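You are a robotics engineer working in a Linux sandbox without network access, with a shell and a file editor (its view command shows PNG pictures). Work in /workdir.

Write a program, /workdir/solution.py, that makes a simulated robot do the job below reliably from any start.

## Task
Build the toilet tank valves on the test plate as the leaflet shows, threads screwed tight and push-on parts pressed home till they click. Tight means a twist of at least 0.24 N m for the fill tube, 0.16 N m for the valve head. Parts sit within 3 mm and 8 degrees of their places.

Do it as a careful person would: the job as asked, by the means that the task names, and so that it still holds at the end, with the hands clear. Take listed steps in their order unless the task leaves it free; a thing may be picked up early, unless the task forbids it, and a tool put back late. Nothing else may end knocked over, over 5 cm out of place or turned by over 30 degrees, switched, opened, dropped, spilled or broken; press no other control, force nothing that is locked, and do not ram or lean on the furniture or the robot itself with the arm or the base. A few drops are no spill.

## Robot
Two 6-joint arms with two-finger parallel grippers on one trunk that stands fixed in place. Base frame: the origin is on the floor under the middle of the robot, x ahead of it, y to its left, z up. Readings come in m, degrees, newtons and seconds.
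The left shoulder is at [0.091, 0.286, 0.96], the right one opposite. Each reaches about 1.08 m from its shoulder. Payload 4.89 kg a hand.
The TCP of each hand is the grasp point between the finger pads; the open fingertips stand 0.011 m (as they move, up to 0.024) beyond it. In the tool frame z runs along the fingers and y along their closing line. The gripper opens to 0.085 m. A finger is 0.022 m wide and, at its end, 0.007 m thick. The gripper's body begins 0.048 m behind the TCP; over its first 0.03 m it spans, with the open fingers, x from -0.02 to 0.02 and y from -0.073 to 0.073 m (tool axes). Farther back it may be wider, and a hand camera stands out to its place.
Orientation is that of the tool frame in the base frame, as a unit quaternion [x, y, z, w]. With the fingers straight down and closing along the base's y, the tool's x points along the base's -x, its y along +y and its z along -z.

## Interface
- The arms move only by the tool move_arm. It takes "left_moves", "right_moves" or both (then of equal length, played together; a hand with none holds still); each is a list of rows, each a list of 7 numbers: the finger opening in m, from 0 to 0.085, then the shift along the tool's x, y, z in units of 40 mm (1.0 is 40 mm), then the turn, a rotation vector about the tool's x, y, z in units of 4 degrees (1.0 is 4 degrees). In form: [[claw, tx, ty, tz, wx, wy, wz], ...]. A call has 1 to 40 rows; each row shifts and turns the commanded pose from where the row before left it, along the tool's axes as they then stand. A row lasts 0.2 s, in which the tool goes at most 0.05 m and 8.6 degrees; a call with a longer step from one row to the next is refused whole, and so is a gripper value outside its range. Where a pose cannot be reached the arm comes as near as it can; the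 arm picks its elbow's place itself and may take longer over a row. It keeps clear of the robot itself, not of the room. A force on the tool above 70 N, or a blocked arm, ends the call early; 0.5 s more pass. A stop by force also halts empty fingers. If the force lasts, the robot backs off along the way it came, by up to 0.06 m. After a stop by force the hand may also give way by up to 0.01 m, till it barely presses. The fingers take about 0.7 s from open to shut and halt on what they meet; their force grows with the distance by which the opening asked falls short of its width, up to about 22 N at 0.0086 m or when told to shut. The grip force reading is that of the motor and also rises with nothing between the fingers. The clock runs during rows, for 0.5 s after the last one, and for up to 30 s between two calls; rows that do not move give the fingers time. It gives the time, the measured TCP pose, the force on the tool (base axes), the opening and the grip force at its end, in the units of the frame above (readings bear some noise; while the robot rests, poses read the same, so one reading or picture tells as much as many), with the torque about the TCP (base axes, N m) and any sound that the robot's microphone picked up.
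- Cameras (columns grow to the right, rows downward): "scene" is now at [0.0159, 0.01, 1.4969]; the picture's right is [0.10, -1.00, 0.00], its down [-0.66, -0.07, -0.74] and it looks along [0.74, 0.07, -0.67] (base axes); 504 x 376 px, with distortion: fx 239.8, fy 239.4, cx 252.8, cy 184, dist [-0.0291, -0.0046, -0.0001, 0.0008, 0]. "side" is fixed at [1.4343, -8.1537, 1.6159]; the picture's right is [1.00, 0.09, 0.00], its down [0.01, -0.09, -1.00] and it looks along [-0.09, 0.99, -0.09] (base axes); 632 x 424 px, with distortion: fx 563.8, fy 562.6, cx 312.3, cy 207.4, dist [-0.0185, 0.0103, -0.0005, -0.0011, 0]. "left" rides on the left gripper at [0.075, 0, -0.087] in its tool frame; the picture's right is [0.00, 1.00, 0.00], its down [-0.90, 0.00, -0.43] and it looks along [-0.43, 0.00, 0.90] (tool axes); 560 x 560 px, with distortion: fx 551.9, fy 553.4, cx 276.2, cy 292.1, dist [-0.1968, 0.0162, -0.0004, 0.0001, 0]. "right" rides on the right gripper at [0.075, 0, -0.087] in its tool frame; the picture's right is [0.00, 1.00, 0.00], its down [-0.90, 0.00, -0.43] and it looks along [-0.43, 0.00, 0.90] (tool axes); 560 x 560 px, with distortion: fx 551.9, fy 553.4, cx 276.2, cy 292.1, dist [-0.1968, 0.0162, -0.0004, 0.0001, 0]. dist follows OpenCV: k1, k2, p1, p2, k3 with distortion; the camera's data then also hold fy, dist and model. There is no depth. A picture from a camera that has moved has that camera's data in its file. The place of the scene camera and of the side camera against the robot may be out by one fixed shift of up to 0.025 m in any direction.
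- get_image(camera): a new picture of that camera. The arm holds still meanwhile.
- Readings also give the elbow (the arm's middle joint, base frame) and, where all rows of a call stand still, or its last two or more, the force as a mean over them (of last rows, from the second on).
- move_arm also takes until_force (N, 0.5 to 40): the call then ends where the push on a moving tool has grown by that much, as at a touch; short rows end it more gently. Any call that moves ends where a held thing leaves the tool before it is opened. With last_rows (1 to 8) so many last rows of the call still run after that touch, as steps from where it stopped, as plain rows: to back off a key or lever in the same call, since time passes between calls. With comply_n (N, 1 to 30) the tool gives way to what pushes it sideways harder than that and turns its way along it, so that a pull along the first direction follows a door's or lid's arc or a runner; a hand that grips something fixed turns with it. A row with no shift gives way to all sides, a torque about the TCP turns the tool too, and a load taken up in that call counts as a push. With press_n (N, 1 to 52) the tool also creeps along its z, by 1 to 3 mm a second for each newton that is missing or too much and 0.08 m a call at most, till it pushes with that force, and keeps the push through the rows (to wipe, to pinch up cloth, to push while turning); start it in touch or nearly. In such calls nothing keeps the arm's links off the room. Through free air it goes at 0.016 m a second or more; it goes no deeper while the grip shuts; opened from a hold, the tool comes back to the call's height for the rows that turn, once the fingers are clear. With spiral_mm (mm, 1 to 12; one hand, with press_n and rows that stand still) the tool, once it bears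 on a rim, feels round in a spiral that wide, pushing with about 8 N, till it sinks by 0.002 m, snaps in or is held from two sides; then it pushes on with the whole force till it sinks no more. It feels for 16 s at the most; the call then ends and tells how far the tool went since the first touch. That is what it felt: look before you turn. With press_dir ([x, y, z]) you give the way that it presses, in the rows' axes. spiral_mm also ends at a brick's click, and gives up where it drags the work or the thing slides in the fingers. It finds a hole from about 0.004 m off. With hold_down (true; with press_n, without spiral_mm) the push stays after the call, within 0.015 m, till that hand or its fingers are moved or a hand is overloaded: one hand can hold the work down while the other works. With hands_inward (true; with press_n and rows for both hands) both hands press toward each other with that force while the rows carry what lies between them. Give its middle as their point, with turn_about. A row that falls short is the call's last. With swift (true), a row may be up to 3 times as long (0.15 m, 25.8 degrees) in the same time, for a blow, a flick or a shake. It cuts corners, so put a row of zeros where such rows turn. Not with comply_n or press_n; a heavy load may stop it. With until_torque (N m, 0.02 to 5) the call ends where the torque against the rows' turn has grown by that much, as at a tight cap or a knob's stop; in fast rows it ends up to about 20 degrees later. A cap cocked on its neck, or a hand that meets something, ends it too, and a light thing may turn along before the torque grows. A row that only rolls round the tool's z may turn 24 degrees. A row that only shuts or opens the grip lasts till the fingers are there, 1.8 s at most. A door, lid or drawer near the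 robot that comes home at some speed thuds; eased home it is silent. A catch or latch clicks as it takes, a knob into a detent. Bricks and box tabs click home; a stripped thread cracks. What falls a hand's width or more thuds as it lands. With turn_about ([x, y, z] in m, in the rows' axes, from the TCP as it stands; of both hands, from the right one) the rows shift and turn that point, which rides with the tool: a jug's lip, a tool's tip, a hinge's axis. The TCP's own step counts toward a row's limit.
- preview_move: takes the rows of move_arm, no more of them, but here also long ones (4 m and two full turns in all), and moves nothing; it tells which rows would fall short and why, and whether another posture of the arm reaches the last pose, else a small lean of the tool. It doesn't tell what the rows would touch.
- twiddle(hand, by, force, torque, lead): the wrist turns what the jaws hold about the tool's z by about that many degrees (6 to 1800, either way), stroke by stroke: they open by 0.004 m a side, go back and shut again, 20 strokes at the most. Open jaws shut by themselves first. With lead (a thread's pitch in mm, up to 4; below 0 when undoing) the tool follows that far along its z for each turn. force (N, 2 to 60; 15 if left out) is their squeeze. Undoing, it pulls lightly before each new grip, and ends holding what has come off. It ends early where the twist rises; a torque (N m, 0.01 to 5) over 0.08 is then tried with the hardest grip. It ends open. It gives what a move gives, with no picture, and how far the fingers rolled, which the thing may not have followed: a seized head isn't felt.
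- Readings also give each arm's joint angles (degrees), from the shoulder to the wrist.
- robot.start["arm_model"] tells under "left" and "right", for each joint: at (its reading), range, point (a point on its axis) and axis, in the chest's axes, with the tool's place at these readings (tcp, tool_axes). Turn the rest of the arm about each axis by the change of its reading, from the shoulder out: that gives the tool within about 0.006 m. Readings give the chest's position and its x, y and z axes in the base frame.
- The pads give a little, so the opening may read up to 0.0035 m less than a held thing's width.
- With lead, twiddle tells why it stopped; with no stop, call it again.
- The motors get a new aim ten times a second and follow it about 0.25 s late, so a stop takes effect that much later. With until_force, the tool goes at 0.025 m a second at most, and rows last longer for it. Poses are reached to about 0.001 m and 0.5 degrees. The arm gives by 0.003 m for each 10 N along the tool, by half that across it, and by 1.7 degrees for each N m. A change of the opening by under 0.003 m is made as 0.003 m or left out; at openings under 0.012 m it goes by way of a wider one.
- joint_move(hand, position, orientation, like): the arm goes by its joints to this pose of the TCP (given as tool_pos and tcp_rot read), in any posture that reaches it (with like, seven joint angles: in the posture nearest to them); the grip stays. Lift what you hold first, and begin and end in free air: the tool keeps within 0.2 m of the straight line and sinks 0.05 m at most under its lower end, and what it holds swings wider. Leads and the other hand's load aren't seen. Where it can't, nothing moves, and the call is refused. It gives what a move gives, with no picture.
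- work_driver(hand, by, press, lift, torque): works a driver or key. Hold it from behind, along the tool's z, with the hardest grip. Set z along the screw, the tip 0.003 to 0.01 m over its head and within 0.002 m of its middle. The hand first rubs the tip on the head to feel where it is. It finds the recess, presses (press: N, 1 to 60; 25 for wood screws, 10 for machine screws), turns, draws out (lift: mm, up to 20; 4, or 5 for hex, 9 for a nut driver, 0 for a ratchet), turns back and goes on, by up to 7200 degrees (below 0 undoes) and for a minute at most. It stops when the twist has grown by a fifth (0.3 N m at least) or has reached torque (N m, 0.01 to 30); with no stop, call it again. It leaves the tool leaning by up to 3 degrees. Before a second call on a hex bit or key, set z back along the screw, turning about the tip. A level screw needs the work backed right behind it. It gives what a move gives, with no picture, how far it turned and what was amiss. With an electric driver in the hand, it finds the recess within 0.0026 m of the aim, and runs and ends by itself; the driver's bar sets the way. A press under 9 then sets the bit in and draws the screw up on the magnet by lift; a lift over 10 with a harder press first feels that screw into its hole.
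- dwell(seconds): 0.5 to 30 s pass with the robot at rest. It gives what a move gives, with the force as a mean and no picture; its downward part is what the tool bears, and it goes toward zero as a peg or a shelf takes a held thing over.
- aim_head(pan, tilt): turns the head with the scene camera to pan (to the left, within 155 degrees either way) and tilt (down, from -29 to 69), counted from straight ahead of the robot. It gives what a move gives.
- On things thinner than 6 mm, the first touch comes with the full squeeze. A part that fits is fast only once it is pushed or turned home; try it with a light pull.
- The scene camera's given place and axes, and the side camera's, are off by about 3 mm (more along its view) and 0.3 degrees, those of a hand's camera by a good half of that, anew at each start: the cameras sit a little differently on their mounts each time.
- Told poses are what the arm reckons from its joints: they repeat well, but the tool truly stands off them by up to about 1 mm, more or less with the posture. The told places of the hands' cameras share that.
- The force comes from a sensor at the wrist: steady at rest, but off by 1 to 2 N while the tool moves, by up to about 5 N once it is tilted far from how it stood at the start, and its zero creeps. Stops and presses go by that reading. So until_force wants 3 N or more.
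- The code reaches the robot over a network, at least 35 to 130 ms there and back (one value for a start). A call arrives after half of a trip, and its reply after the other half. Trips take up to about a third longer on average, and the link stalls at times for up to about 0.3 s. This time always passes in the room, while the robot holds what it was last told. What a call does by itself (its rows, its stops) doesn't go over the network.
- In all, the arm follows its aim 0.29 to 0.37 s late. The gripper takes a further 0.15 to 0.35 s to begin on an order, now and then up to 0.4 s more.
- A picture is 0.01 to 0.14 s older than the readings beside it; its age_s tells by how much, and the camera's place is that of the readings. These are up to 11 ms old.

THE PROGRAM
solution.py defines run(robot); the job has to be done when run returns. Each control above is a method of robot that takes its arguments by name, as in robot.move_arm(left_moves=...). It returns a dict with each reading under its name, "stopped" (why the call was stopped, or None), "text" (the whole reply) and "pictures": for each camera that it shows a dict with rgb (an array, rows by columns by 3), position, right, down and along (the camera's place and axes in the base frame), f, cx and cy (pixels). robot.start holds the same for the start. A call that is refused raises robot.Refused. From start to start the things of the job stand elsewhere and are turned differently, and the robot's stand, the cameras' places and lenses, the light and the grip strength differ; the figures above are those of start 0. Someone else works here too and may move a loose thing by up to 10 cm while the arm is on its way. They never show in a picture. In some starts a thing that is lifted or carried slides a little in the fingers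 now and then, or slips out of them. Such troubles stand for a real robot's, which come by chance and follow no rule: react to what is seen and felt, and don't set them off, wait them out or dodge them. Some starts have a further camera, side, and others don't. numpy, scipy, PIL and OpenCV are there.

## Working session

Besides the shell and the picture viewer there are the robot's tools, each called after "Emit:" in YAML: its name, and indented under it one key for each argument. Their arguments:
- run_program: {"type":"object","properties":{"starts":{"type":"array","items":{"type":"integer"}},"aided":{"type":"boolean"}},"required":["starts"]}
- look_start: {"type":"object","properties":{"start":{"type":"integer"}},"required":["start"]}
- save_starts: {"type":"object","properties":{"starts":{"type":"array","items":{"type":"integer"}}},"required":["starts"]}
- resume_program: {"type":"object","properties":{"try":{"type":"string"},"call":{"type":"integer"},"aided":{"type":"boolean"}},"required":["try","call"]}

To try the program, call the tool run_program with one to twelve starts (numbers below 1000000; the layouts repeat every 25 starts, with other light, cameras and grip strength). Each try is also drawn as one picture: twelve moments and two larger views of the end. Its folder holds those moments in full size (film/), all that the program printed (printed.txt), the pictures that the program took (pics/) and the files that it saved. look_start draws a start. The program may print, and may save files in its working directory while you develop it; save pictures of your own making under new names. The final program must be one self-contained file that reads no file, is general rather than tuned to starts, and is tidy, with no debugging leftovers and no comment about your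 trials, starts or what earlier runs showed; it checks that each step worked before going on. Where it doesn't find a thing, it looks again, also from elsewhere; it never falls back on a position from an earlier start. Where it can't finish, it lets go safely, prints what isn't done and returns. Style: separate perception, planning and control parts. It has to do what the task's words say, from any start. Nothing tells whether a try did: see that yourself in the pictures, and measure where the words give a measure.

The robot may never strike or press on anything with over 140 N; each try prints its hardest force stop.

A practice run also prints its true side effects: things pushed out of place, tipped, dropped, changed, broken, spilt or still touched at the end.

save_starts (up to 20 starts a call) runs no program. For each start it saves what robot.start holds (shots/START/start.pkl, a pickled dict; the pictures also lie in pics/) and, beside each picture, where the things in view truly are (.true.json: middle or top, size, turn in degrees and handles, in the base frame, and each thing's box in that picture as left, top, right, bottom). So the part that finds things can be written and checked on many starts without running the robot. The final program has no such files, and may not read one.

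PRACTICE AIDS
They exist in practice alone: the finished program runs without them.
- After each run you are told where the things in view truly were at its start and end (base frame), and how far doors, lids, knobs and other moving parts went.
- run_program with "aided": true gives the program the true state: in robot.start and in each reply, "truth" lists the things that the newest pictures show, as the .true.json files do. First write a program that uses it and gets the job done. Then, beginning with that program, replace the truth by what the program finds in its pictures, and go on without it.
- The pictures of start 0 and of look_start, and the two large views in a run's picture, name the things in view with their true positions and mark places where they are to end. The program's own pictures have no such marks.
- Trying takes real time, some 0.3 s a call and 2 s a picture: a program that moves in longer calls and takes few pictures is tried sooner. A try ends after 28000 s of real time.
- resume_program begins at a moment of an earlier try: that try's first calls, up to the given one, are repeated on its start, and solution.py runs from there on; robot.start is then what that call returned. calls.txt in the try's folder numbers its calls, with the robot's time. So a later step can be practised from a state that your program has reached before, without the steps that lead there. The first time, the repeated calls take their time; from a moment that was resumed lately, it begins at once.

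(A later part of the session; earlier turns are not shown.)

```bash
cd /workdir && cat src/20_perception.py
```

```text
# ======================================================================================
# Perception
# ======================================================================================

# Ranges of hue (degrees), saturation and brightness; the last says whether the bench's teal is ruled out.
COLOURS = {"red": ((-10, 12), (0.45, 1), (0.10, 1), False),
           "orange": ((16, 50), (0.45, 1), (0.12, 1), False),
           "yellow": ((40, 64), (0.35, 1), (0.12, 1), False),
           "green": ((100, 135), (0.40, 1), (0.06, 1), False),
           "blue": ((208, 232), (0.35, 1), (0.08, 1), False),
           "cream": ((25, 75), (0.10, 0.50), (0.25, 1), False),
           "white": ((-180, 180), (0, 0.22), (0.42, 1), True),
           "grey": ((-180, 180), (0, 0.30), (0.12, 0.90), True),
           "black": ((-180, 180), (0, 1), (0, 0.55), True),
           "not teal": ((-180, 180), (0, 1), (0, 1), True)}
SEEN = 0.42                 # a part counts as seen from this score on
CLEAR = 0.65                # and as beyond doubt from this one
FAINT = 0.30                # below this one it is not worth a closer look
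# How far a fit expects a part to be off sideways, in height, and in tilt (radians).
STANDING = (0.005, 1e-6, 1e-6)
LEANING = (0.005, 0.002, 0.05)
SEATED = (0.001, 0.004, 0.01)


@dataclass
class Sighting:
    pose: Pose
    score: float


class View:
    """A picture of a hand camera, with the fingers masked out.

    `mount` is the camera's true place in the frame of its told place.
    """

    def __init__(self, picture, tool, opening, mount=None):
        u, _, vt = np.linalg.svd(np.array([picture[key] for key in ("right", "down", "along")], float).T)
        self.told = Frame(np.array(picture["position"], float), u @ vt)
        self.focal = np.array([picture["f"], picture.get("fy", picture["f"])])
        self.centre = np.array([picture["cx"], picture["cy"]])
        self.distortion = np.array(picture.get("dist", np.zeros(5)), float)
        self.rgb = np.asarray(picture["rgb"])
        self.picture, self.tool, self.opening, self.mount = picture, tool, opening, mount
        self.camera = self.told if mount is None else self.told.compose(mount)
        self._reduced, self._tints = {}, {}

    def reduced(self, distance):
        """This view with pixels of about a millimetre at a distance."""
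        steps = max(round(2 * np.log2(0.0009 * self.focal[0] / distance)), 0)
        if steps and steps not in self._reduced:
            rgb = cv2.resize(self.rgb, None, fx=0.5 ** (steps / 2), fy=0.5 ** (steps / 2), interpolation=cv2.INTER_AREA)
            (f, fy), (cx, cy) = self.focal * 0.5 ** (steps / 2), (self.centre + 0.5) * 0.5 ** (steps / 2) - 0.5
            self._reduced[steps] = View(dict(self.picture, rgb=rgb, f=f, fy=fy, cx=cx, cy=cy),
                                        self.tool, self.opening, self.mount)
        return self._reduced.get(steps, self)

    def project(self, points, camera=None):
        """Pixels of points, as complex numbers; far off the picture for what the lens can't show."""
        local = (camera or self.camera).inner(points)
        depth = np.maximum(local[..., 2], 1e-4)
        x, y = local[..., 0] / depth, local[..., 1] / depth
        k1, k2, p1, p2, k3 = self.distortion
        rr = x * x + y * y
        stretch = 1 + rr * (k1 + rr * (k2 + rr * k3))
        u = (x * stretch + 2 * p1 * x * y + p2 * (rr + 2 * x * x)) * self.focal[0] + self.centre[0]
        v = (y * stretch + 2 * p2 * x * y + p1 * (rr + 2 * y * y)) * self.focal[1] + self.centre[1]
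        return np.where(rr < 1.2, u + 1j * v, -1e3)

    def read(self, image, pixels):
        """An image's values at the nearest pixels."""
        rows, columns = image.shape[:2]
        return image[np.clip(pixels.imag + 0.5, 0, rows - 1).astype(int),
                     np.clip(pixels.real + 0.5, 0, columns - 1).astype(int)]

    @cached_property
    def free(self):
        """Where neither the picture's border nor a finger is."""
        mask = np.zeros(self.rgb.shape[:2], np.uint8)
        mask[3:-3, 3:-3] = 1
        end = fingertip(self.opening)
        for sign in (-1, 1):
            for half, out, back in ((0.012, (-0.001, 0.009), (-0.001, 0.04)), (0.009, (0, 0.016), (0.004, 0.04)),
                                    (0.015, (0.004, 0.04), (0.027, 0.05)), (0.020, (0.004, 0.06), (0.04, 0.06))):
                x, y, z = np.meshgrid((-half, half), sign * (self.opening / 2 + np.linspace(*out, 4)),
                                      end - np.linspace(*back, 4))
                pixels = self.project(self.tool.outer(np.stack([x, y, z], -1).reshape(-1, 3)))
                corners = np.array([(p.real, p.imag) for p in pixels if p != -1e3], np.int32)
                if len(corners):
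                    cv2.fillConvexPoly(mask, cv2.convexHull(corners), 0)
        return mask.astype(bool)

    def sees(self, points):
        return self.read(self.free, self.project(points))

    @cached_property
    def rays(self):
        """Lines of sight through every third free pixel."""
        pixels = 3.0 * np.argwhere(self.free[::3, ::3])[:, None, ::-1]
        lens = np.array([[self.focal[0], 0, self.centre[0]], [0, self.focal[1], self.centre[1]], [0, 0, 1]])
        flat = cv2.undistortPoints(pixels, lens, self.distortion)[:, 0]
        return unit(np.pad(flat, ((0, 0), (0, 1)), constant_values=1) @ self.camera.axes.T)

    def ground(self, height):
        """The points at a height that the rays meet."""
        rays = self.rays[self.rays[:, 2] < -0.3]
        return self.camera.origin + rays * (height - self.camera.origin[2]) / rays[:, 2:]

    def tint(self, colour):
        """For each pixel, how well it matches a colour (0 to 1)."""
        if colour not in self._tints:
            rgb = cv2.blur(self.rgb.astype(np.float32), (3, 3)) / 255
            hue, saturation, brightness = cv2.split(cv2.cvtColor(rgb, cv2.COLOR_RGB2HSV))
            hues, saturations, brightnesses, not_teal = COLOURS[colour]
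            hue = (hue - np.mean(hues) + 180) % 360 + np.mean(hues) - 180
            match = np.float32(1)
            for image, (low, high), fade in ((hue, hues, 10), (saturation, saturations, 0.15),
                                             (brightness, brightnesses, 0.15)):
                match = match * np.clip(1 + np.minimum(image - low, high - image) / fade, 0, 1)
            if not_teal:
                teal = (rgb[..., 1] - rgb[..., 0]) / (rgb[..., 1] + 0.06)
                match = match * np.clip((0.17 - teal) / 0.08, 0, 1)
            self._tints[colour] = match * self.free
        return self._tints[colour]

    @cached_property
    def tones(self):
        """The smoothed picture on a nearly logarithmic scale, on which shade does not weaken edges."""
        return np.log(cv2.GaussianBlur(self.rgb.astype(np.float32), (0, 0), 1.0) + 24)

    @cached_property
    def edges(self):
        """For each pixel the direction across the nearest edge, doubled, and up to 1 long."""
        across, down = (cv2.Sobel(self.tones, -1, *order, scale=1 / 8) for order in ((1, 0), (0, 1)))
        cosine, sine, power = (cv2.GaussianBlur(image.sum(-1), (0, 0), 1.3) for image in
                               (across ** 2 - down ** 2, 2 * across * down, across ** 2 + down ** 2))
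        return (cosine + 1j * sine) / (power + 0.03 ** 2) * self.free

    @cached_property
    def printed(self):
        """For each pixel, how much it looks like paper with thin dark lines on it (0 to 1)."""
        ink = cv2.morphologyEx(self.tones.mean(-1), cv2.MORPH_BLACKHAT, np.ones((5, 5)))
        paper = cv2.morphologyEx(self.tint("not teal"), cv2.MORPH_OPEN, np.ones((5, 5)))
        return np.clip(cv2.blur(np.clip(ink / 0.1, 0, 1) * paper, (17, 17)) / 0.1, 0, 1) * paper

    def nearest_edges(self, pixels, normals, reach):
        """How far along its normal each pixel lies from the likeliest edge, and how clear that is (0 to 1)."""
        steps = np.arange(-np.ceil(2 * reach) - 3, np.ceil(2 * reach) + 4) / 2
        spots = pixels[:, None] + normals[:, None] * steps
        tones = sum(cv2.remap(self.tones, (spots + aside * normals[:, None]).real.astype(np.float32),
                              (spots + aside * normals[:, None]).imag.astype(np.float32), cv2.INTER_LINEAR)
                    for aside in (-1.5j, 0, 1.5j)) / 3
        slope = np.linalg.norm(tones[:, 2:] - tones[:, :-2], axis=-1)
        slope = (slope[:, :-2] + 2 * slope[:, 1:-1] + slope[:, 2:]) / 4
        before, here, after, steps = slope[:, :-2], slope[:, 1:-1], slope[:, 2:], steps[3:-3]
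        agreement = (self.read(self.edges, spots[:, 3:-3]) * np.conj(normals[:, None]) ** 2).real
        clarity = np.clip(1.5 * agreement, 0, 1) * (here > before) * (here >= after)
        pick = (np.arange(len(pixels)), (clarity * np.sqrt(here) * np.exp(-(steps / reach) ** 2)).argmax(1))
        bend = np.minimum(before[pick] + after[pick] - 2 * here[pick], -1e-9)
        return steps[pick[1]] + np.clip((before[pick] - after[pick]) / (4 * bend), -0.5, 0.5), clarity[pick]


@lru_cache(maxsize=None)
def cross_section(solid):
    """The inside of a solid, by height and radius in tenths of a millimetre."""
    image = np.zeros((int(solid.height * 1e4) + 5, int(solid.radius * 1e4) + 5), np.uint8)
    cv2.fillPoly(image, [np.round(solid.corners * 1e4).astype(np.int32) + (0, 2)], 1)
    return cv2.erode(image, np.ones((5, 5), np.uint8)).astype(bool)


def hidden(solid, points, eye):
    """Which points the solid hides from an eye, all in a frame at its base with z along its axis."""
    rays = unit(eye - points)
    span = np.minimum(2.1 * solid.radius / np.maximum(np.hypot(rays[:, 0], rays[:, 1]), 1e-6),
                      solid.height / np.maximum(abs(rays[:, 2]), 1e-6))
    middle = np.maximum(((solid.height / 2 * UP - points) * rays).sum(-1) - span, 0)
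    way = points[:, None] + rays[:, None] * (middle[:, None] + span[:, None] * np.linspace(0, 1.42, 40) ** 2)[..., None]
    image = cross_section(solid)
    rows = np.clip(way[..., 2] * 1e4 + 2.5, 0, image.shape[0] - 1).astype(int)
    columns = np.minimum(np.hypot(way[..., 0], way[..., 1]) * 1e4 + 0.5, image.shape[1] - 1).astype(int)
    return image[rows, columns].any(1)


def outline(solid, out, up):
    """The edges that an eye at (out, 0, up) sees on a solid: points, their tangents, and points of its skin."""
    points, tangents, skin = [], [], []
    circles = list(zip(solid.corners, np.roll(solid.normals, 1, 0), solid.normals))
    for (r, h), first, second in circles + [(mark, None, None) for mark in solid.marks]:
        spokes = level(np.linspace(0, 360, int(r / 0.0004), endpoint=False))
        sight = np.stack([out * spokes[:, 0] - r, np.full(len(spokes), up - h)], -1)
        if first is None:
            shown = sight[:, 0] > 0.2 * out
        else:
            bend = first[0] * second[1] - first[1] * second[0]
            shown = (bend > 0) & (((sight @ first > 0) != (sight @ second > 0)) | (sight @ first > 0) & (bend > 0.9))
        points.append(r * spokes[shown] + h * UP)
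        tangents.append(np.cross(UP, spokes[shown]))
    for (r, h), side, (outward, upward) in zip(solid.corners, solid.sides, solid.normals):
        length = np.linalg.norm(side)
        rings = np.array([r, h]) + side * ((np.arange(int(length / 0.003)) + 0.5) / max(int(length / 0.003), 1))[:, None]
        grazing = (outward * r - upward * (up - h)) / max(outward * out, 1e-9)
        if outward > 0 and abs(grazing) < 1:
            for spoke in level(np.degrees(np.arccos(grazing)) * np.array([-1, 1])):
                points.append(rings[:, :1] * spoke + rings[:, 1:] * UP)
                tangents.append(np.tile((side[0] * spoke + side[1] * UP) / length, (len(rings), 1)))
        for radius, height in rings[len(rings) % 3 // 2::3] if outward >= 0 else ():
            spokes = level(np.linspace(0, 360, 1 + int(radius / 0.001), endpoint=False))
            facing = outward * (out * spokes[:, 0] - radius) + upward * (up - height)
            skin.append(radius * spokes[facing > 0.3 * np.hypot(out, up - height)] + height * UP)
    points, tangents, skin = (np.concatenate(rows) for rows in (points, tangents, skin))
    eye = np.array([out, 0.0, up])
    shown = ~hidden(solid, points, eye)
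    return points[shown], tangents[shown], skin[~hidden(solid, skin, eye)]


def facing_axes(axes, towards):
    """Frames' axes with z along the given ones and x pointing as nearly as can be in a direction."""
    y = unit(np.cross(axes, towards + (1e-7, 2e-7, 0)))
    return np.stack([np.cross(y, axes), y, axes], -1)


def seen_outline(view, solid, pose, camera=None):
    """The outline of a solid at a pose in a view, in the base frame."""
    eye = (camera or view.camera).origin
    frame = Frame(pose.base, facing_axes(pose.axis, eye - pose.base))
    points, tangents, skin = outline(solid, *frame.inner(eye)[::2])
    return frame.outer(points), tangents @ frame.axes.T, frame.outer(skin)


def align(scene, spread, reaches=(0.003, 0.002, 0.001, 0.0006, 0.0006), cover=()):
    """Fits outlines to pictures; gives the best parameters and the share of the outlines that then lie on edges.

    scene(parameters) lists (view, camera, solid, pose). The parameters start at 0 and are expected within
    `spread` of it. Edges are sought within `reaches`, a step each. `cover` lists (solid, pose) in the way.
    """
    spread = np.asarray(spread, float)
    values, support = np.zeros(len(spread)), 0.0
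    for reach in reaches:
        nudged = [scene(values + 1e-3 * spread * (np.arange(len(spread)) == i)) for i in range(len(spread))]
        slopes, misses, weights, hits = [], [], [], []
        for k, (view, camera, solid, pose) in enumerate(scene(values)):
            points, tangents, _ = seen_outline(view, solid, pose, camera)
            pixels = view.project(points, camera)
            shown = view.read(view.free, pixels) & ~covered(points, camera.origin, cover)
            if shown.sum() < 6:
                continue
            points, pixels = points[shown], pixels[shown]
            along = view.project(points + 1e-4 * tangents[shown], camera) - pixels
            normals = 1j * along / np.maximum(abs(along), 1e-9)
            scale = view.focal[0] / np.linalg.norm(pose.at(solid.height / 2) - camera.origin)
            miss, clarity = view.nearest_edges(pixels, normals, max(reach * scale, 1.5))
            moved = []
            for _, other_camera, _, other in (items[k] for items in nudged):
                shifted = other.base + (points - pose.base) @ turn_between(pose.axis, other.axis).T
                moved.append(((view.project(shifted, other_camera) - pixels) * np.conj(normals)).real / 1e-3)
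            slopes.append(np.array(moved).T / scale)
            misses.append(miss / scale)
            weights.append(clarity)
            hits.append(clarity * (abs(miss) < max(0.0006 * scale, 1.3)))
        if not slopes:
            return values, 0.0
        slopes, misses, weights = (np.concatenate(rows) for rows in (slopes, misses, weights))
< truncated lines 263-303 >
...e = keys == key

        def pixels(local):
            return view.project(middles[like, None] + (local - solid.height / 2 * UP) @ frames[like].swapaxes(1, 2))

        if edge_count:
            at = pixels(some(points, edge_count))
            along = pixels(some(points + 1e-4 * tangents, edge_count)) - at
            scores[like] *= -(view.read(view.edges, at) * np.conj(along) / (along + 1e-12)).real.mean(1)
        if colour is not None and len(skin):
            scores[like] *= view.read(view.tint(colour), pixels(some(skin, skin_count))).mean(1)
    return scores


def likeliest(view, solid, colour, middles, axes, count):
    """The best few of many poses, each well apart from the others; the field is narrowed in rounds."""
    for edge_count, skin_count, keep in ((0, 3, 1.0), (8, 3, 3000), (60, 20, 3000)):
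        scores = np.concatenate([rate(view, solid, colour, middles[i:i + 50000], axes[i:i + 50000], edge_count,
                                      skin_count) for i in range(0, len(middles) + 1, 50000)])
        order = np.argsort(-scores)[:keep] if edge_count else np.flatnonzero(scores > 0.4)
        middles, axes, scores = middles[order], axes[order], scores[order]
    found = []
    while len(found) < count and len(scores) and scores[0] > 0.12:
        found.append(Sighting(Pose(middles[0] - solid.height / 2 * axes[0], axes[0]), scores[0]))
        apart = (np.linalg.norm(middles - middles[0], axis=1) > 0.012) | (axes @ axes[0] < 0.9)
        middles, axes, scores = middles[apart], axes[apart], scores[apart]
    return found


def stance(solid, way):
    """How high a solid's middle is over what it rests on, and the ways its axis may then point."""
    if way != "lying":
        return solid.height / 2, np.array([UP if way == "upright" else -UP])
    droops = np.radians(np.arange(-8, 8, 0.25))
    heights = ((solid.corners - (0, solid.height / 2)) @ [np.cos(droops), np.sin(droops)]).max(0)
    droop = droops[heights.argmin()]
    return heights.min(), level(np.arange(0.0, 360, 4)) * np.cos(droop) - UP * np.sin(droop)


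def refine(part, pose, views, cover=(), freedom=None):
    """A part's pose, fitted to views, with its score; by default the part rests on what it stands or lies on."""
    sideways, vertical, tilt = freedom or (STANDING if abs(pose.axis[2]) > 0.999 else LEANING)
    middle, hinges = pose.at(part.height / 2), facing_axes(pose.axis, UP)[:, :2]

    def posed(values):
        axis = rotation(hinges @ values[3:]) @ pose.axis
        return Pose(middle + values[:3] - part.height / 2 * axis, axis)

    values, support = align(lambda values: [(view, view.camera, part.solid, posed(values)) for view in views],
                            (sideways, sideways, vertical, tilt, tilt), cover=cover)
    return Sighting(posed(values), support * coloured(part, posed(values), views, cover))


def coloured(part, pose, views, cover=()):
    """The share of a part's skin that has its colour in views; small if little of it is in sight."""
    matches, total = [np.zeros(0)], 0
    for view in views:
        skin = seen_outline(view, part.solid, pose)[2]
        shown = skin[view.sees(skin) & ~covered(skin, view.camera.origin, cover)]
        matches.append(view.read(view.tint(part.colour), view.project(shown)))
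        total = max(total, len(skin))
    matches = np.concatenate(matches)
    return min(matches.sum() / max(0.8 * len(matches), 0.4 * total, 1), 1.0)


def sightings(part, view, floor, way, inside, count=2):
    """The likeliest poses of a part that rests at a level in a way; `inside` tells which places may be."""
    height, axes = stance(part.solid, way)
    view_from = (view.camera.origin[2] - floor - height) / max(-view.camera.axes[2, 2], 0.5)
    small = view.reduced(view_from)
    middles = small.ground(floor + height)
    middles = middles[inside(middles)]
    if way == "lying" and part.height > 2 * part.radius:
        middles = middles[small.read(small.tint(part.colour), small.project(middles)) > 0.5]
    rough = likeliest(small, part.solid, part.colour, np.repeat(middles, len(axes), 0),
                      np.tile(axes, (len(middles), 1)), count)
    return [refine(part, sighting.pose, [view]) for sighting in rough]


def find_plate(view):
    """The plate's frame and its score: first its big round seat, at any height, then the other stations."""
    seat, best = STATION_SOLID["flush"], (None, 0.0)
    rough = []
    for depth in 0.18 * 1.08 ** np.arange(18):
        small = view.reduced(depth)
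        middles = small.ground(view.camera.origin[2] - depth)
        rough += likeliest(small, seat, None, middles, np.tile(UP, (len(middles), 1)), 2)
    for sighting in sorted(rough, key=lambda sighting: -sighting.score)[:5]:
        values, _ = align(lambda values: [(view, view.camera, seat, Pose(sighting.pose.base + values))], [0.02] * 3)
        centre, headings = sighting.pose.base + values, np.arange(0.0, 360, 1.5)
        scores = sum(rate(view.reduced(0.25), solid, None,
                          centre + solid.height / 2 * UP + level(headings + 90) * (STATION_Y[name] - STATION_Y["flush"]),
                          np.tile(UP, (len(headings), 1)), 50, 0) for name, solid in STATION_SOLID.items())
        heading = headings[scores.argmax()]
        plate = fixture(centre - STATION_Y["flush"] * level(heading + 90), heading)
        values, _ = align(lambda values: stations_in([view], moved_plate(plate, values)), [0.01] * 3 + [0.05])
        plate = moved_plate(plate, values)
        supports = sorted(align(lambda _: [item], [1e-6], (0.001,))[1] for item in stations_in([view], plate))
        best = max(best, (plate, supports[1]), key=lambda choice: choice[1])
    return best


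def moved_plate(plate, values):
    return Frame(plate.origin + values[:3], rotation(values[3] * UP) @ plate.axes)


def stations_in(views, plate, mount=None):
    return [(view, view.camera if mount is None else view.told.compose(mount), solid, World(plate).station(name))
            for view in views for name, solid in STATION_SOLID.items()]


def calibrate(views, plate):
    """From one camera's views of the bare plate: the plate's frame, that camera's mount, and how well they fit."""
    def mount(values):
        return Frame(values[4:7], rotation(values[7:]))

    values, support = align(lambda values: stations_in(views, moved_plate(plate, values), mount(values)),
                            [0.005] * 3 + [0.03] + [0.002] * 3 + [0.004] * 3,
                            (0.006, 0.004, 0.003, 0.002, 0.001, 0.0006, 0.0006))
    return moved_plate(plate, values), mount(values), support



def leaflet_face(frames, across, up):
    """Points of the leaflet's face, for rows of its frame's origin and heading."""
    lean = np.radians(LEAFLET_LEAN)
    back = level(frames[:, 3]) * np.sin(lean) + UP * np.cos(lean)
    return frames[:, None, :3] + across[:, None] * level(frames[:, 3] + 90)[:, None] + up[:, None] * back[:, None]


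def find_leaflet(views, plate):
    """The leaflet's frame, if it is seen: its borders are edges with paper inside them and the bench outside."""
    half = LEAFLET_SIZE[0] / 2
    border = np.concatenate([np.linspace(-half, half, 14)[1:-1], np.repeat([-half, half], 3)
                             + 1j * np.tile([0.02, 0.05, 0.08], 2)])
    inwards = np.concatenate([np.full(12, 1j), np.repeat([1, -1], 3)])

    def scores(places):
        frames = np.column_stack([plate.outer(places[:, :3]), places[:, 3] + heading_of(plate.axes[:, 0])])
        total = 0
        for view in (view.reduced(0.15) for view in views):
            on, inside, outside, along, face = (
                view.project(leaflet_face(frames, spots.real, spots.imag)) for spots in
                (border, border + 0.01 * inwards, border - 0.01 * inwards, border + 1e-4j * inwards, border + 0.05 * inwards))
            edge = -(view.read(view.edges, on) * np.conj(along - on) / (along - on + 1e-12)).real
            merit = 0.5 * edge + view.read(view.printed, inside) - view.read(view.printed, outside) - 0.25
            total = total + ((merit * view.read(view.free, inside) * view.read(view.free, outside)).sum(1)
                             + view.read(view.printed - 0.7 * view.free, face).sum(1))
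        return total

    def grid(*ranges):
        return np.stack(np.meshgrid(*ranges), -1).reshape(-1, 4)

    places = grid(np.arange(0.10, 0.45, 0.012), np.arange(-0.5, 0.5, 0.016), -PLATE_HEIGHT, np.arange(-24, 25, 4))
    places = places[np.argsort(-scores(places))[:20]]
    places = (places[:, None] + grid((-0.006, 0, 0.006), (-0.008, 0, 0.008), 0, (-2, 0, 2))).reshape(-1, 4)
    rated = scores(places)
    best = places[rated.argmax()]
    return fixture(plate.outer(best[:3]), best[3] + heading_of(plate.axes[:, 0])) if rated.max() > 4 else None


def behind_leaflet(points, eye, leaflet):
    """Which points the leaflet hides from an eye."""
    if leaflet is None:
        return np.zeros(len(points), bool)
    face = leaflet.compose(Frame(np.zeros(3), rotation([0, np.radians(LEAFLET_LEAN), 0])))
    points, eye = face.inner(points), face.inner(eye)
    on = eye + (points - eye) * (eye[0] / (eye[0] - points[:, :1] - 1e-9))
    return (points[:, 0] > -0.008) & (abs(on[:, 1]) < LEAFLET_SIZE[0] / 2 + 0.01) & (on[:, 2] < LEAFLET_SIZE[1])


def others(world, part):
    """All round things on the bench but one part, as (solid, pose)."""
    return ([(other.solid, pose) for other, pose in world.poses.items() if other is not part]
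            + [(solid, world.station(name)) for name, solid in STATION_SOLID.items()])


def showing(views, part, pose, count=3):
    """The few views that show the most of a part at a pose."""
    def size(view):
        skin = seen_outline(view, part.solid, pose)[2]
        share = view.sees(skin).mean() if len(skin) else 0.0
        return (share > 0.45) * share / np.linalg.norm(pose.base - view.camera.origin)

    sizes = np.array([size(view) for view in views])
    return [views[i] for i in np.argsort(-sizes)[:count] if sizes[i] > 0]


def search(part, views, world, anyhow=False):
    """Where in these views a loose part may be: as it is laid out, or `anyhow`, as it may have fallen."""
    rests = {("lying" if part is FILL_TUBE else "upright", RACK_HEIGHT * part.racked)}
    if anyhow:
        rests |= {(way, floor) for way in ("upright", "lying", "inverted") for floor in (0.0, PLATE_HEIGHT)}
    found = []
    for view in views:
        for way, floor in rests:
            def inside(points):
                x, y, _ = world.plate.inner(points).T
                return ((x > BENCH_X[0]) & (x < BENCH_X[1]) & (y > BENCH_Y[0]) & (y < BENCH_Y[1])
                        & (((abs(x) < PLATE_HALF[0]) & (abs(y) < PLATE_HALF[1])) == (floor == PLATE_HEIGHT))
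                        & ~behind_leaflet(points, view.camera.origin, world.leaflet))

            found += sightings(part, view, world.bench_z + floor, way, inside)
    return sorted(found, key=lambda sighting: -sighting.score)


def best_of(part, candidates, views, world):
    """The candidate that does best in all views that show it, with the other things in the way."""
    rated = [refine(part, candidate.pose, showing(views, part, candidate.pose), others(world, part))
             for candidate in candidates[:5]]
    return max(rated, key=lambda sighting: sighting.score, default=Sighting(None, 0.0))


def chart(views, world):
    """Enters into the world the leaflet, the parts that these views show, and the rack."""
    world.leaflet = find_leaflet(views, world.plate)
    candidates = {part: search(part, views, world) for part in LEAFLET_ORDER}
    for part in sorted(filter(candidates.get, candidates), key=lambda part: -candidates[part][0].score):
        sighting = best_of(part, candidates[part], views, world)
        if sighting.score > FAINT:
            world.poses[part] = sighting.pose
    if POST in world.poses and OVERFLOW in world.poses:
        post, along = world.poses[POST].base, world.poses[POST].base - world.poses[OVERFLOW].base
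        if abs(np.linalg.norm(along) + PEG_Y[0]) < 0.01:
            world.rack = fixture((*post[:2], world.bench_z), heading_of(along) - 90)
    world.surveyed = True


def notice(view, world, parts):
    """Corrects the places of those parts that a view clearly shows somewhere else."""
    for part in parts:
        sighting = best_of(part, search(part, [view], world)[:1], [view], world)
        known = world.poses.get(part)
        if sighting.score > CLEAR and (known is None or np.linalg.norm(
                known.at(part.height / 2) - sighting.pose.at(part.height / 2)) > 0.008):
            world.poses[part] = sighting.pose


def seated_pose(part, views, world):
    """The pose of a part on its station, at whatever height it has come to rest, with its score."""
    place, best = world.place_of(part), Sighting(None, 0.0)
    for rise in np.arange(0, part.entry - part.home + 0.003, 0.004):
        sighting = refine(part, place.raised(rise), views, others(world, part), SEATED)
        if sighting.score > best.score + 0.05:
            best = sighting
        if best.score > 0.8:
            break
    return best


def held_pose(part, hold, view):
    """A held part's pose in the tool's frame, with its score: near the one it had, or slid from there."""
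    tool, pivot = view.tool, np.array([0, 0, fingertip(view.opening) - 0.006])

    def fit(slide, tilt, slack):
        def posed(values):
            turn = rotation([0, values[3] + tilt, 0])
            return Pose(pivot + turn @ (hold.base - pivot) + values[:3] + slide * UP, turn @ hold.axis)

        def camera(values):
            """A squashed part looks as a round one would through a camera that is stretched."""
            squash = tool.axes @ np.diag(1 + values[4] + np.array([values[5], values[6], 0])) @ tool.axes.T
            middle = tool.outer(posed(values).at(part.height / 2))
            return Frame(middle + np.linalg.solve(squash, view.camera.origin - middle), squash @ view.camera.axes)

        give = 0.03 if part.soft else 1e-6
        values, support = align(lambda values: [(view, camera(values), part.solid, tool.carry(posed(values)))],
                                (0.001, 0.001, slack, 0.015, 0.015, give, give), (0.003, 0.002, 0.001, 0.0006, 0.0004))
        return Sighting(posed(values * (1, 0.3, 1, 1, 1, 1, 1)), support)

    best = fit(0, 0, 0.001)
    if best.score < CLEAR or np.linalg.norm(best.pose.base - hold.base) > 0.002:
        tilts = (0, 0.08, -0.08, 0.2, -0.2) if best.score < SEEN else (0,)
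        slid = max((fit(slide, tilt, 0.005) for slide in (0, 0.005, -0.005, 0.01, -0.01) for tilt in tilts),
                   key=lambda sighting: sighting.score - 8 * np.linalg.norm(sighting.pose.base - hold.base))
        if slid.score > best.score - 0.05 and np.linalg.norm(slid.pose.base - hold.base) > 0.0025:
            best = slid
    return best
```

```bash
cd /workdir && cat src/30_planning.py
```

```text
# ======================================================================================
# Planning
# ======================================================================================

ROW_SHIFT, ROW_TURN = 0.036, 7.5
TIGHT_GAP = 0.0035          # least room around the hand at a grasp
TRAVEL_GAP = 0.022          # room to keep while it travels


def tool_axes(heading, tilt):
    """Fingers down, closing across the heading, tilted towards it; the camera trails behind."""
    heading, tilt = np.broadcast_arrays(np.asarray(heading, float), np.radians(tilt))
    z = level(heading) * np.sin(tilt)[..., None] - UP * np.cos(tilt)[..., None]
    y = level(heading + 90)
    return np.stack([np.cross(y, z), y, z], -1)


class Kinematics:
    """One arm in closed form, elbow up. The left arm is worked out as a mirrored right one."""
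    LEAST_BEND = 11.0
    WRIST_RANGE = 171.0

    def __init__(self, start, side):
        model = start["arm_model"][side]
        joints, axes = np.array(model["point"]), np.array(model["axis"])
        self.mirror = np.diag([1.0, -1.0 if side == "left" else 1.0, 1.0])
        self.base = self.mirror @ (joints[0] + start["chest position"])

        def apart(a, b, axis):
            return float(np.linalg.norm(np.cross(b - a, axis)))

        self.upper = apart(joints[1], joints[3], axes[1])
        self.fore = apart(joints[3], joints[4], axes[1])
        self.offset = abs((joints[5] - joints[0]) @ axes[1])
        self.wrist = abs((joints[6] - joints[5]) @ axes[5])
        self.hand = abs((model["tcp"] - joints[5]) @ axes[6])
        self.span = np.sqrt(self.upper ** 2 + self.fore ** 2
                            + 2 * self.upper * self.fore * np.cos(np.radians(self.LEAST_BEND)))

    @property
    def shoulder(self):
        return self.mirror @ self.base

    def _wrist(self, origin, axes):
        axes = self.mirror @ axes @ self.mirror
        centre = origin @ self.mirror - self.base - self.hand * axes[..., 2]
        distance = np.maximum(np.hypot(centre[..., 0], centre[..., 1]), self.offset)
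        swing = heading_of(centre) - np.degrees(np.arcsin(self.offset / distance))
        link = unit(np.cross(axes[..., 2], level(swing + 90)))
        root = centre - self.wrist * link
        return axes, swing, link, (root * level(swing)).sum(-1), root[..., 2]

    def joints(self, origin, axes):
        """Swing, shoulder, elbow, wrist pitch, wrist yaw and roll for tool poses, and which are usable."""
        axes, swing, link, out, up = self._wrist(origin, axes)
        cosine = (out ** 2 + up ** 2 - self.upper ** 2 - self.fore ** 2) / (2 * self.upper * self.fore)
        elbow = np.arccos(np.clip(cosine, -1, 1))
        shoulder = np.arctan2(out, up) - np.arctan2(self.fore * np.sin(elbow),
                                                    self.upper + self.fore * np.cos(elbow))
        pitch = np.arctan2(-link[..., 2], (link * level(swing)).sum(-1))
        yaw = np.arccos(np.clip(-(axes[..., 2] * level(swing + 90)).sum(-1), -1, 1))
        roll = np.arctan2((axes[..., 1] * link).sum(-1), -(axes[..., 0] * link).sum(-1))
        q = np.concatenate([swing[..., None], np.degrees(np.stack([shoulder, elbow, pitch, yaw, roll], -1))], -1)
        usable = ((q[..., 2] > self.LEAST_BEND - 0.5) & (q[..., 2] < 140) & (abs(q[..., 3]) < 88)
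                  & (abs(q[..., 4] - 90) < 62) & (abs(q[..., 5]) < self.WRIST_RANGE))
        return q, usable

    def _chain(self, q):
        out, across = level(q[..., 0]), level(q[..., 0] + 90)
        shoulder, elbow, pitch = (np.radians(q[..., i, None]) for i in (1, 2, 3))
        bend = self.base + self.upper * (out * np.sin(shoulder) + UP * np.cos(shoulder))
        end = bend + self.fore * (out * np.sin(shoulder + elbow) + UP * np.cos(shoulder + elbow))
        return bend, end, across, out * np.cos(pitch) - UP * np.sin(pitch)

    def tool(self, q):
        """The tool's origins and axes for joint angles."""
        _, end, across, link = self._chain(q)
        yaw, roll = np.radians(q[..., 4, None]), np.radians(q[..., 5, None])
        z = np.cross(across, link) * np.sin(yaw) - across * np.cos(yaw)
        x = np.cross(link, z) * np.sin(roll) - link * np.cos(roll)
        origin = end + self.offset * across + self.wrist * link + self.hand * z
        return origin @ self.mirror, self.mirror @ np.stack([x, np.cross(z, x), z], -1) @ self.mirror

    def spheres(self, q):
        """Centres and radii of spheres that cover the forearm and the wrist."""
        bend, end, across, link = self._chain(q)
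        centres = [bend + (end - bend) * share for share in np.linspace(0, 1, 9)]
        centres += [end + across * by for by in (-0.02, 0.045, 0.09)]
        centres += [end + across * self.offset + link * by for by in (-0.02, 0.02, 0.06)]
        return np.stack(centres, -2) @ self.mirror, np.array([0.064] + [0.046] * (len(centres) - 1))

    def within_reach(self, tool):
        """The tool pose, drawn in towards the shoulder as far as it has to be."""
        for _ in range(3):
            _, swing, _, out, up = self._wrist(tool.origin, tool.axes)
            excess = out - np.sqrt(max((self.span - 0.001) ** 2 - up ** 2, 0.01))
            if excess <= 0:
                break
            tool = tool.shifted(-excess * level(swing) @ self.mirror)
        return tool


def hand_spheres(opening):
    """Rows of x, y, z, radius (tool frame) for the finger ends, and for the rest of the hand."""
    inner, end = opening / 2, fingertip(opening)
    knee = -0.072 - 0.014 * (opening / WIDEST) ** 2
    fingers, body = [], [(0.080, 0, -0.0955, 0.021), (0.055, 0, -0.110, 0.009)]
    for y in (-1, 1):
        fingers += [(x, y * (inner + 0.0035), end - 0.004, 0.004) for x in (-0.0075, 0, 0.0075)]
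        for x in (-1, 1):
            fingers += [(x * 0.005, y * (inner + 0.0068), end - back, 0.0068) for back in (0.012, 0.023, 0.034)]
            body += [(x * 0.005, y * (inner + out), end - 0.046, 0.0095) for out in (0.010, 0.023)]
            body += [(x * 0.011, y * (inner + 0.021) / 2, (end - 0.121) / 2, 0.007),
                     (x * 0.010, y * 0.010, -0.058, 0.011), (-0.043, y * 0.008, -0.0985 + x * 0.009, 0.015)]
        body += [(0, y * ((1 - share) * (inner + 0.025) + share * 0.063),
                  (1 - share) * (end - 0.048) + share * knee, 0.009) for share in (0.33, 0.67, 1)]
        body.append((0, y * 0.022, -0.080, 0.021))
    body += [(*(0.028 * level(heading)[:2]), -0.107, 0.011) for heading in np.arange(0.0, 360, 40)]
    body += [(0, 0, -back, 0.041) for back in (0.135, 0.16, 0.185, 0.21, 0.24, 0.27)]
    return np.array(fingers), np.array(body)


def part_spheres(part, pose):
    """Rows of x, y, z, radius that outline a part."""
    ring = level(np.arange(0.0, 360, 45)) @ turn_between(UP, pose.axis).T
    points = [pose.at(height) + radius * ring for radius, low, high in part.solid.sections
              for height in np.linspace(low, high, 2 + int((high - low) / 0.025))]
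    return np.pad(np.concatenate(points), ((0, 0), (0, 1)), constant_values=0.002)


def prism(centre, top, radius=0.0, half=(0.0, 0.0), along=(1.0, 0.0)):
    """An obstacle that stands on the floor: a rectangle, widened by a radius, up to a height."""
    return (centre[0], centre[1], along[0], along[1], half[0], half[1], radius, top)


def solid_prisms(solid, pose):
    if abs(pose.axis[2]) > 0.9:
        return [prism(pose.at(high), max(pose.at(low)[2], pose.at(high)[2]), radius) for radius, low, high in solid.sections]
    return [prism(pose.at((low + high) / 2), max(pose.at(low)[2], pose.at(high)[2]) + radius,
                  half=((high - low) / 2, radius), along=unit(pose.axis[:2])) for radius, low, high in solid.sections]


def obstacles(world):
    """All that a hand may hit, as lists of prisms by name."""
    def box(frame, at, half):
        centre = frame.outer(at)
        return prism(centre, centre[2], half=half, along=frame.axes[:2, 0])

    found = {"bench": [box(world.plate, [np.mean(BENCH_X), 0, -PLATE_HEIGHT], (np.ptp(BENCH_X) / 2, 1.5))],
             "wall": [box(world.plate, [0, WALL_Y + 0.5, 1.0], (2.0, 0.5))],
             "plate": [box(world.plate, [0, 0, 0], PLATE_HALF),
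                       box(world.plate, [0, 0, 0.005 - PLATE_HEIGHT], FLANGE_HALF)]}
    for name, solid in STATION_SOLID.items():
        found[name] = solid_prisms(solid, world.station(name))
    if world.rack is not None:
        found["rack"] = [box(world.rack, [0, 0, RACK_HEIGHT], RACK_HALF)]
        for y in PEG_Y:
            found["rack"] += solid_prisms(PEG, Pose(world.rack.outer([0, y, RACK_HEIGHT])))
    if world.leaflet is not None:
        slope = LEAFLET_SIZE[1] * np.array([np.sin(np.radians(LEAFLET_LEAN)), 0, np.cos(np.radians(LEAFLET_LEAN))])
        found["leaflet"] = [box(world.leaflet, [share * slope[0] + 0.1, 0, (share + 0.2) * slope[2]],
                                (0.1, LEAFLET_SIZE[0] / 2)) for share in np.arange(0, 0.9, 0.2)]
    if not world.surveyed:
        found["unknown"] = [box(world.plate, [np.mean(BENCH_X), 0, 0.13], (np.ptp(BENCH_X) / 2, 1.5)),
                            box(world.plate, [0.4, 0, 0.25], (0.25, 1.5))]
    for part, pose in world.poses.items():
        found[part.name] = solid_prisms(part.solid, pose)
    return found


def prism_table(named, without=()):
    return np.array([row for name, rows in named.items() if name not in without for row in rows])


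def gaps(centres, radii, table):
    """The least distance between each set of spheres (last but one axis) and the prisms."""
    least = np.full(centres.shape[:-1], np.inf)
    for x, y, cos, sin, half_x, half_y, radius, top in table:
        dx, dy = centres[..., 0] - x, centres[..., 1] - y
        beside = np.hypot(np.maximum(abs(dx * cos + dy * sin) - half_x, 0),
                          np.maximum(abs(dy * cos - dx * sin) - half_y, 0)) - radius
        least = np.minimum(least, np.hypot(np.maximum(beside, 0), np.maximum(centres[..., 2] - top, 0)))
    return (least - radii).min(-1)


@dataclass(frozen=True)
class Grasp:
    """The point of a part's axis at this height lies at x across the pads, depth from their end."""
    tilt: float
    height: float
    across: float
    depth: float
    cost: float

    def hold(self, part):
        """The part's pose in the tool's frame."""
        axis = UP @ tool_axes(0, self.tilt)
        return Pose(np.array([self.across, 0, fingertip(part.width) - self.depth]) - self.height * axis, axis)


def grasps(part, sunk=0.0, lying=False):
    """Ways to take a part by its sides whose lowest `sunk` must stay free."""
    if part.band[0] > 0.02:
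        tilts = np.arange(-110, 111, 10) if lying else (0, 5, -5, *range(10, 61, 10), *range(-10, -61, -10), 45, -45)
        return [Grasp(tilt, height, 0.0, 0.006 if lying else 0.012, abs(tilt) / 60 + (height == part.band[0]) * 0.1)
                for tilt in tilts for height in part.band]
    found = []
    for tilt in (0, 4, -4, 8, -8, 13, -13, 20, -20, 27, -27, -35, -42, -50):
        across = 0.006 * np.clip(tilt / 20, -1, 1)
        height = max(sunk + 0.0015 + (PAD_HALF - abs(across)) * np.sin(np.radians(abs(tilt))), part.band[0])
        if part.band[1] - height > 0.0034:
            found.append(Grasp(tilt, height, across, 0.0, abs(tilt) / 30))
    return found


def open_width(part):
    return min(part.width + 0.016, WIDEST)


def tool_for(hold, pose, near):
    """The tool pose that puts a held part at a pose, with its axes as close to `near` as can be."""
    axes = turn_between(near @ hold.axis, pose.axis) @ near
    return Frame(pose.base - axes @ hold.base, axes)


@dataclass
class Transfer:
    """One carry: which hand takes the part how, where it goes, and the tool's axes at both ends."""
    side: str
    grasp: Grasp
    take_axes: np.ndarray
    put_axes: np.ndarray
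    goal: Pose
    final: bool
    cost: float


class Planner:
    """Chooses grasps, viewpoints and paths that the arms reach and that touch nothing."""
    HEADINGS = np.arange(0.0, 360, 6)

    def __init__(self, start):
        self.arms = {side: Kinematics(start, side) for side in SIDES}
        self.world = None
        between = np.mean([start[side + "_tool_pos"] for side in SIDES], 0)
        self.ahead = 0.82 * level(heading_of(between)) + (between[2] - 0.3) * UP

    def search_targets(self):
        """Where to look for the plate: below and beyond the hands as they began, then farther and farther off."""
        return [self.ahead[2] * UP + reach * level(heading_of(self.ahead) + aside) for reach, aside in (
            (0.82, 0), (0.82, -15), (0.82, 15), (0.65, 0), (1.0, 0), (0.75, -32), (0.75, 28), (0.6, -20), (0.6, 20))]

    def survey_targets(self):
        """Points of the bench whose pictures together cover it."""
        return [self.world.plate.outer([x, y, -PLATE_HEIGHT]) for y in (0.40, 0.04, -0.32) for x in (-0.09, 0.15)]

    def room(self, side, origins, axes, opening, beside=(), load=None):
        """Joint angles of tool poses and the room around the arm; negative where it can't go.

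        The finger ends may come close to the obstacles named in `beside`.
        """
        arm = self.arms[side]
        q, usable = arm.joints(origins, axes)
        room = np.where(usable, 1.0, -1.0)
        if self.world is not None and usable.any():
            named = obstacles(self.world)
            fingers, body = hand_spheres(opening)
            if load is not None:
                fingers = np.concatenate([fingers, load])

            def placed(spheres):
                return origins[usable][:, None] + spheres[:, :3] @ axes[usable].swapaxes(-1, -2)

            room[usable] = np.minimum.reduce([gaps(placed(fingers), fingers[:, 3], prism_table(named, beside)),
                                              gaps(placed(body), body[:, 3], prism_table(named)),
                                              gaps(*arm.spheres(q[usable]), prism_table(named))])
        return q, room

    def supports(self, part):
        """What the fingers come close to when they fit a part."""
        return ("plate", part.station, part.name,
                *(other.name for other in self.world.fitted if other.station == part.station))

    def handlings(self, side, part, pose, holds, rise, beside):
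        """For each hold, the least cost of having the part at a pose and `rise` above, and the tool's axes."""
        arm = self.arms[side]
        spin = turn_between(UP, pose.axis) @ rotation(np.radians(self.HEADINGS)[:, None] * UP)
        axes = np.array([spin @ turn_between(tool_axes(0, 0) @ hold.axis, UP) @ tool_axes(0, 0) for hold in holds])
        origins = pose.base - np.einsum("ghij,gj->ghi", axes, np.array([hold.base for hold in holds]))
        opening = open_width(part)
        q, room = self.room(side, origins, axes, opening, ("bench", *beside))
        q_high, usable = arm.joints(origins + rise * UP, axes)
        corners = np.array([(x, y * (opening / 2 + 0.007), fingertip(part.width))
                            for x in (-PAD_HALF, PAD_HALF) for y in (-1, 1)])
        usable &= origins[..., 2] + (axes[..., 2, :] @ corners.T).min(-1) > self.world.bench_z + 0.0005
        cost = (3 * np.clip(1 - room / 0.016, 0, 1) ** 2 + 0.8 * np.clip(1 - q_high[..., 2] / 28, 0, 1)
                + 0.15 * abs(q[..., 5]) / 180 + np.clip((abs(q[..., 5]) - 155) / 30, 0, 1))
        if not pose.upright:
            cost += 6 * abs(axes[..., 2, 1])
        cost[~usable | (room < TIGHT_GAP)] = np.inf
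        best = cost.argmin(1)
        return cost.min(1), axes[np.arange(len(holds)), best]

    def takes(self, side, part, pose, holds):
        on_station = np.linalg.norm((pose.base - self.world.place_of(part).base)[:2]) < 0.008
        return self.handlings(side, part, pose, holds, 0.025, self.supports(part) if on_station else (part.name,))

    def fits(self, side, part, holds):
        return self.handlings(side, part, self.world.place_of(part), holds, part.entry - part.home + 0.008,
                              self.supports(part))

    def _cheapest(self, options, takes, puts, goal, final):
        best = None
        for side in SIDES:
            cost = takes[side][0] + puts[side][0] + [grasp.cost for grasp in options]
            i = int(cost.argmin())
            if best is None or cost[i] < best.cost:
                best = Transfer(side, options[i], takes[side][1][i], puts[side][1][i], goal, final, cost[i])
        return best

    def transfer(self, part):
        """The next carry of a part: to its place if one grasp does that well, else to a handier spot."""
        pose = self.world.poses[part]
        options = grasps(part, part.sunk, not pose.upright)
        holds = [grasp.hold(part) for grasp in options]
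        fits = {side: self.fits(side, part, holds) for side in SIDES}

        def direct(start):
            takes = {side: self.takes(side, part, start, holds) for side in SIDES}
            return self._cheapest(options, takes, fits, self.world.place_of(part), True)

        best = direct(pose)
        if best.cost > 2.5:
            loose = grasps(part, 0.0, not pose.upright)
            loose_holds = [grasp.hold(part) for grasp in loose]
            takes = {side: self.takes(side, part, pose, loose_holds) for side in SIDES}
            for spot in self.free_spots(part, pose):
                puts = {side: self.takes(side, part, spot, loose_holds) for side in SIDES}
                relay = self._cheapest(loose, takes, puts, spot, False)
                relay.cost = 0.5 * relay.cost + 1.5 + direct(spot).cost
                if relay.cost < best.cost:
                    best = relay
        if not np.isfinite(best.cost):
            raise Trouble("no hand has room to take it")
        return best

    def setting_down(self, side, part, hold):
        """A free spot where a held part can be put down, and the tool's axes there."""
        for stand in (Pose(np.zeros(3)), Pose(np.zeros(3), level(0.0))):
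            for spot in self.free_spots(part, stand):
                cost, axes = self.takes(side, part, spot, [hold])
                if np.isfinite(cost[0]):
                    return spot, axes[0]
        raise Trouble("there is no room to put it down")

    def free_spots(self, part, pose, count=8):
        """Roomy places on the bench, in easy reach, where a part can be put down as it stands or lies."""
        world = self.world
        x, y = np.meshgrid(np.arange(BENCH_X[0] + 0.07, 0.0, 0.02), np.arange(-0.40, 0.50, 0.02))
        spots = world.plate.outer(np.stack([x.ravel(), y.ravel(), np.full(x.size, -PLATE_HEIGHT)], -1))
        table = prism_table(obstacles(world), ("bench", part.name))
        far = np.sort([np.linalg.norm((spots - arm.shoulder)[:, :2], axis=1) for arm in self.arms.values()], 0)
        awkward = np.maximum(far[0] - 0.8, 0) + 0.3 * np.maximum(far[1] - 0.85, 0)
        if pose.upright:
            choices = [Pose(spot) for spot in spots]
        else:
            droop = np.radians(2) if part is FILL_TUBE else 0.0
            lines = [level(heading) * np.cos(droop) - UP * np.sin(droop) for heading in np.arange(0.0, 360, 45)]
            choices = [Pose(spot + UP * part.radius - level(heading_of(line)) * part.height / 2, line)
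                       for line in lines for spot in spots]
            awkward = np.tile(awkward, len(lines))
        points = np.array([[choice.at(height) for height in np.linspace(0, part.height, 5)] for choice in choices])
        points[..., 2] = world.bench_z
        room = np.minimum(gaps(points, part.radius, table), world.plate.inner(points)[..., 0].min(1) - BENCH_X[0])
        score = np.where(room > 0.02, np.minimum(room, 0.06) - 0.3 * awkward, -np.inf)
        taken = []
        for i in np.argsort(-score)[:np.isfinite(score).sum()]:
            if all(np.linalg.norm(choices[i].base - other.base) > 0.07 for other in taken):
                taken.append(choices[i])
            if len(taken) == (count if pose.upright else 2 * count):
                break
        return taken

    def _climb(self, side, tool, height):
        steps = int(np.ceil(max(height - tool.origin[2], 0) / 0.02))
        return [tool] + [self.arms[side].within_reach(tool.shifted(UP * (height - tool.origin[2]) * i / steps))
                         for i in range(1, steps + 1)]

    def _swing(self, side, start, goal):
        arm = self.arms[side]
        first, last = (arm.joints(tool.origin, tool.axes)[0] for tool in (start, goal))
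        count = 2
        while True:
            origins, axes = arm.tool(np.linspace(first, last, count))
            turns = Rotation.from_matrix(axes[:-1].swapaxes(1, 2) @ axes[1:]).magnitude()
            excess = max(np.linalg.norm(np.diff(origins, axis=0), axis=1).max() / ROW_SHIFT,
                         np.degrees(turns.max()) / ROW_TURN)
            if excess <= 1:
                return [start] + [Frame(*pose) for pose in zip(origins[1:-1], axes[1:-1])] + [goal]
            count = max(count + 1, int(count * excess * 0.8))

    def path(self, side, start, goal, opening, load=None):
        """Tool poses from start to goal: up, across by the joints, and down, as low as there is room."""
        def room(tools):
            origins, axes = np.array([tool.origin for tool in tools]), np.array([tool.axes for tool in tools])
            return self.room(side, origins, axes, opening, load=load)[1]

        ends = room([start, goal])
        best, best_shortfall = None, np.inf
        low = min(start.origin[2], goal.origin[2])
        for height in (low, *np.arange(low + 0.04, 1.30, 0.04)):
            up, down = self._climb(side, start, height), self._climb(side, goal, height)
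            across = self._swing(side, up[-1], down[-1])
            shortfall = max(TRAVEL_GAP - room(across[1:] if ends[0] < -0.5 else across).min(),
                            *(5 * (min(TIGHT_GAP, end - 0.001) - room(leg).min()) for leg, end in zip((up, down), ends)))
            if shortfall < best_shortfall:
                best, best_shortfall = up[1:] + across[1:] + down[-2::-1], shortfall
            if shortfall <= 0:
                break
        if best_shortfall > TRAVEL_GAP - TIGHT_GAP:
            raise Trouble("no free way for the %s hand" % side)
        return best

    def viewpoints(self, side, target, distance, pitch=25.0, ignore=()):
        """Costs, tool poses and lines of sight for looking at a point from about that far and that obliquely."""
        headings, pitches, distances = (grid.ravel() for grid in np.meshgrid(
            np.arange(0.0, 360, 12), np.arange(5.0, 56, 10), distance * np.array([0.85, 1.0, 1.2, 1.45])))
        sights = tool_axes(headings, pitches)[..., 2]
        axes = tool_axes(headings, pitches - CAMERA_PITCH + 4)
        origins = target - distances[:, None] * sights - axes @ CAMERA_AT
        q, room = self.room(side, origins, axes, WIDEST)
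        cost = (abs(pitches - pitch) / 25 + 3 * abs(np.log(distances / distance)) + abs(q[:, 5]) / 150
                + 0.5 * np.clip(1 - q[:, 2] / 35, 0, 1))
        if self.world is not None:
            rays = target - sights[:, None] * np.linspace(0.04, 0.25, 15)[:, None]
            clear = gaps(rays, 0.0, prism_table(obstacles(self.world), ("bench", "unknown", *ignore)))
            cost += 3 * np.clip(1 - clear / 0.03, 0, 1)
        cost[room < TRAVEL_GAP] = np.inf
        return cost, origins, axes, sights

    def viewpoint(self, target, distance, pitch=25.0, sides=SIDES, busy=None, unlike=(), ignore=()):
        """The hand and tool pose for a look; the `busy` hand is preferred, and sights `unlike` some."""
        choices = []
        for side in sides:
            cost, origins, axes, sights = self.viewpoints(side, target, distance, pitch, ignore)
            cost += 0.8 * (side != busy) + np.linalg.norm(target - self.arms[side].shoulder)
            for sight in unlike:
                cost += 4 * np.clip(1 - np.linalg.norm(sights - sight, axis=1) / 0.6, 0, 1)
            i = int(cost.argmin())
            choices.append((cost[i], side, Frame(origins[i], axes[i])))
        cost, side, tool = min(choices, key=lambda choice: choice[0])
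        if not np.isfinite(cost):
            raise Trouble("no hand can look there")
        return side, tool

    def resting(self, side):
        """Where a hand waits, high and out of the other's way."""
        arm = self.arms[side]
        swing = heading_of(arm.mirror @ (self.ahead - arm.shoulder)) - 27
        return Frame(*arm.tool(np.array([swing, -14.0, 102.0, 0.0, 90.0, 0.0])))

    def from_above(self, tips, opening):
        """The hand and the most upright tool pose that bring the fingertips to a point."""
        for lean in np.arange(0.0, 12.1, 0.5):
            for side in sorted(SIDES, key=lambda side: np.linalg.norm(tips - self.arms[side].shoulder)):
                arm = self.arms[side]
                axes = tool_axes(heading_of(tips - arm.shoulder), lean)
                tool = Frame(tips - axes[:, 2] * fingertip(opening), axes)
                if arm.joints(tool.origin + 0.003 * UP, axes)[1]:
                    return side, tool
        raise Trouble("no hand reaches it from above")
```

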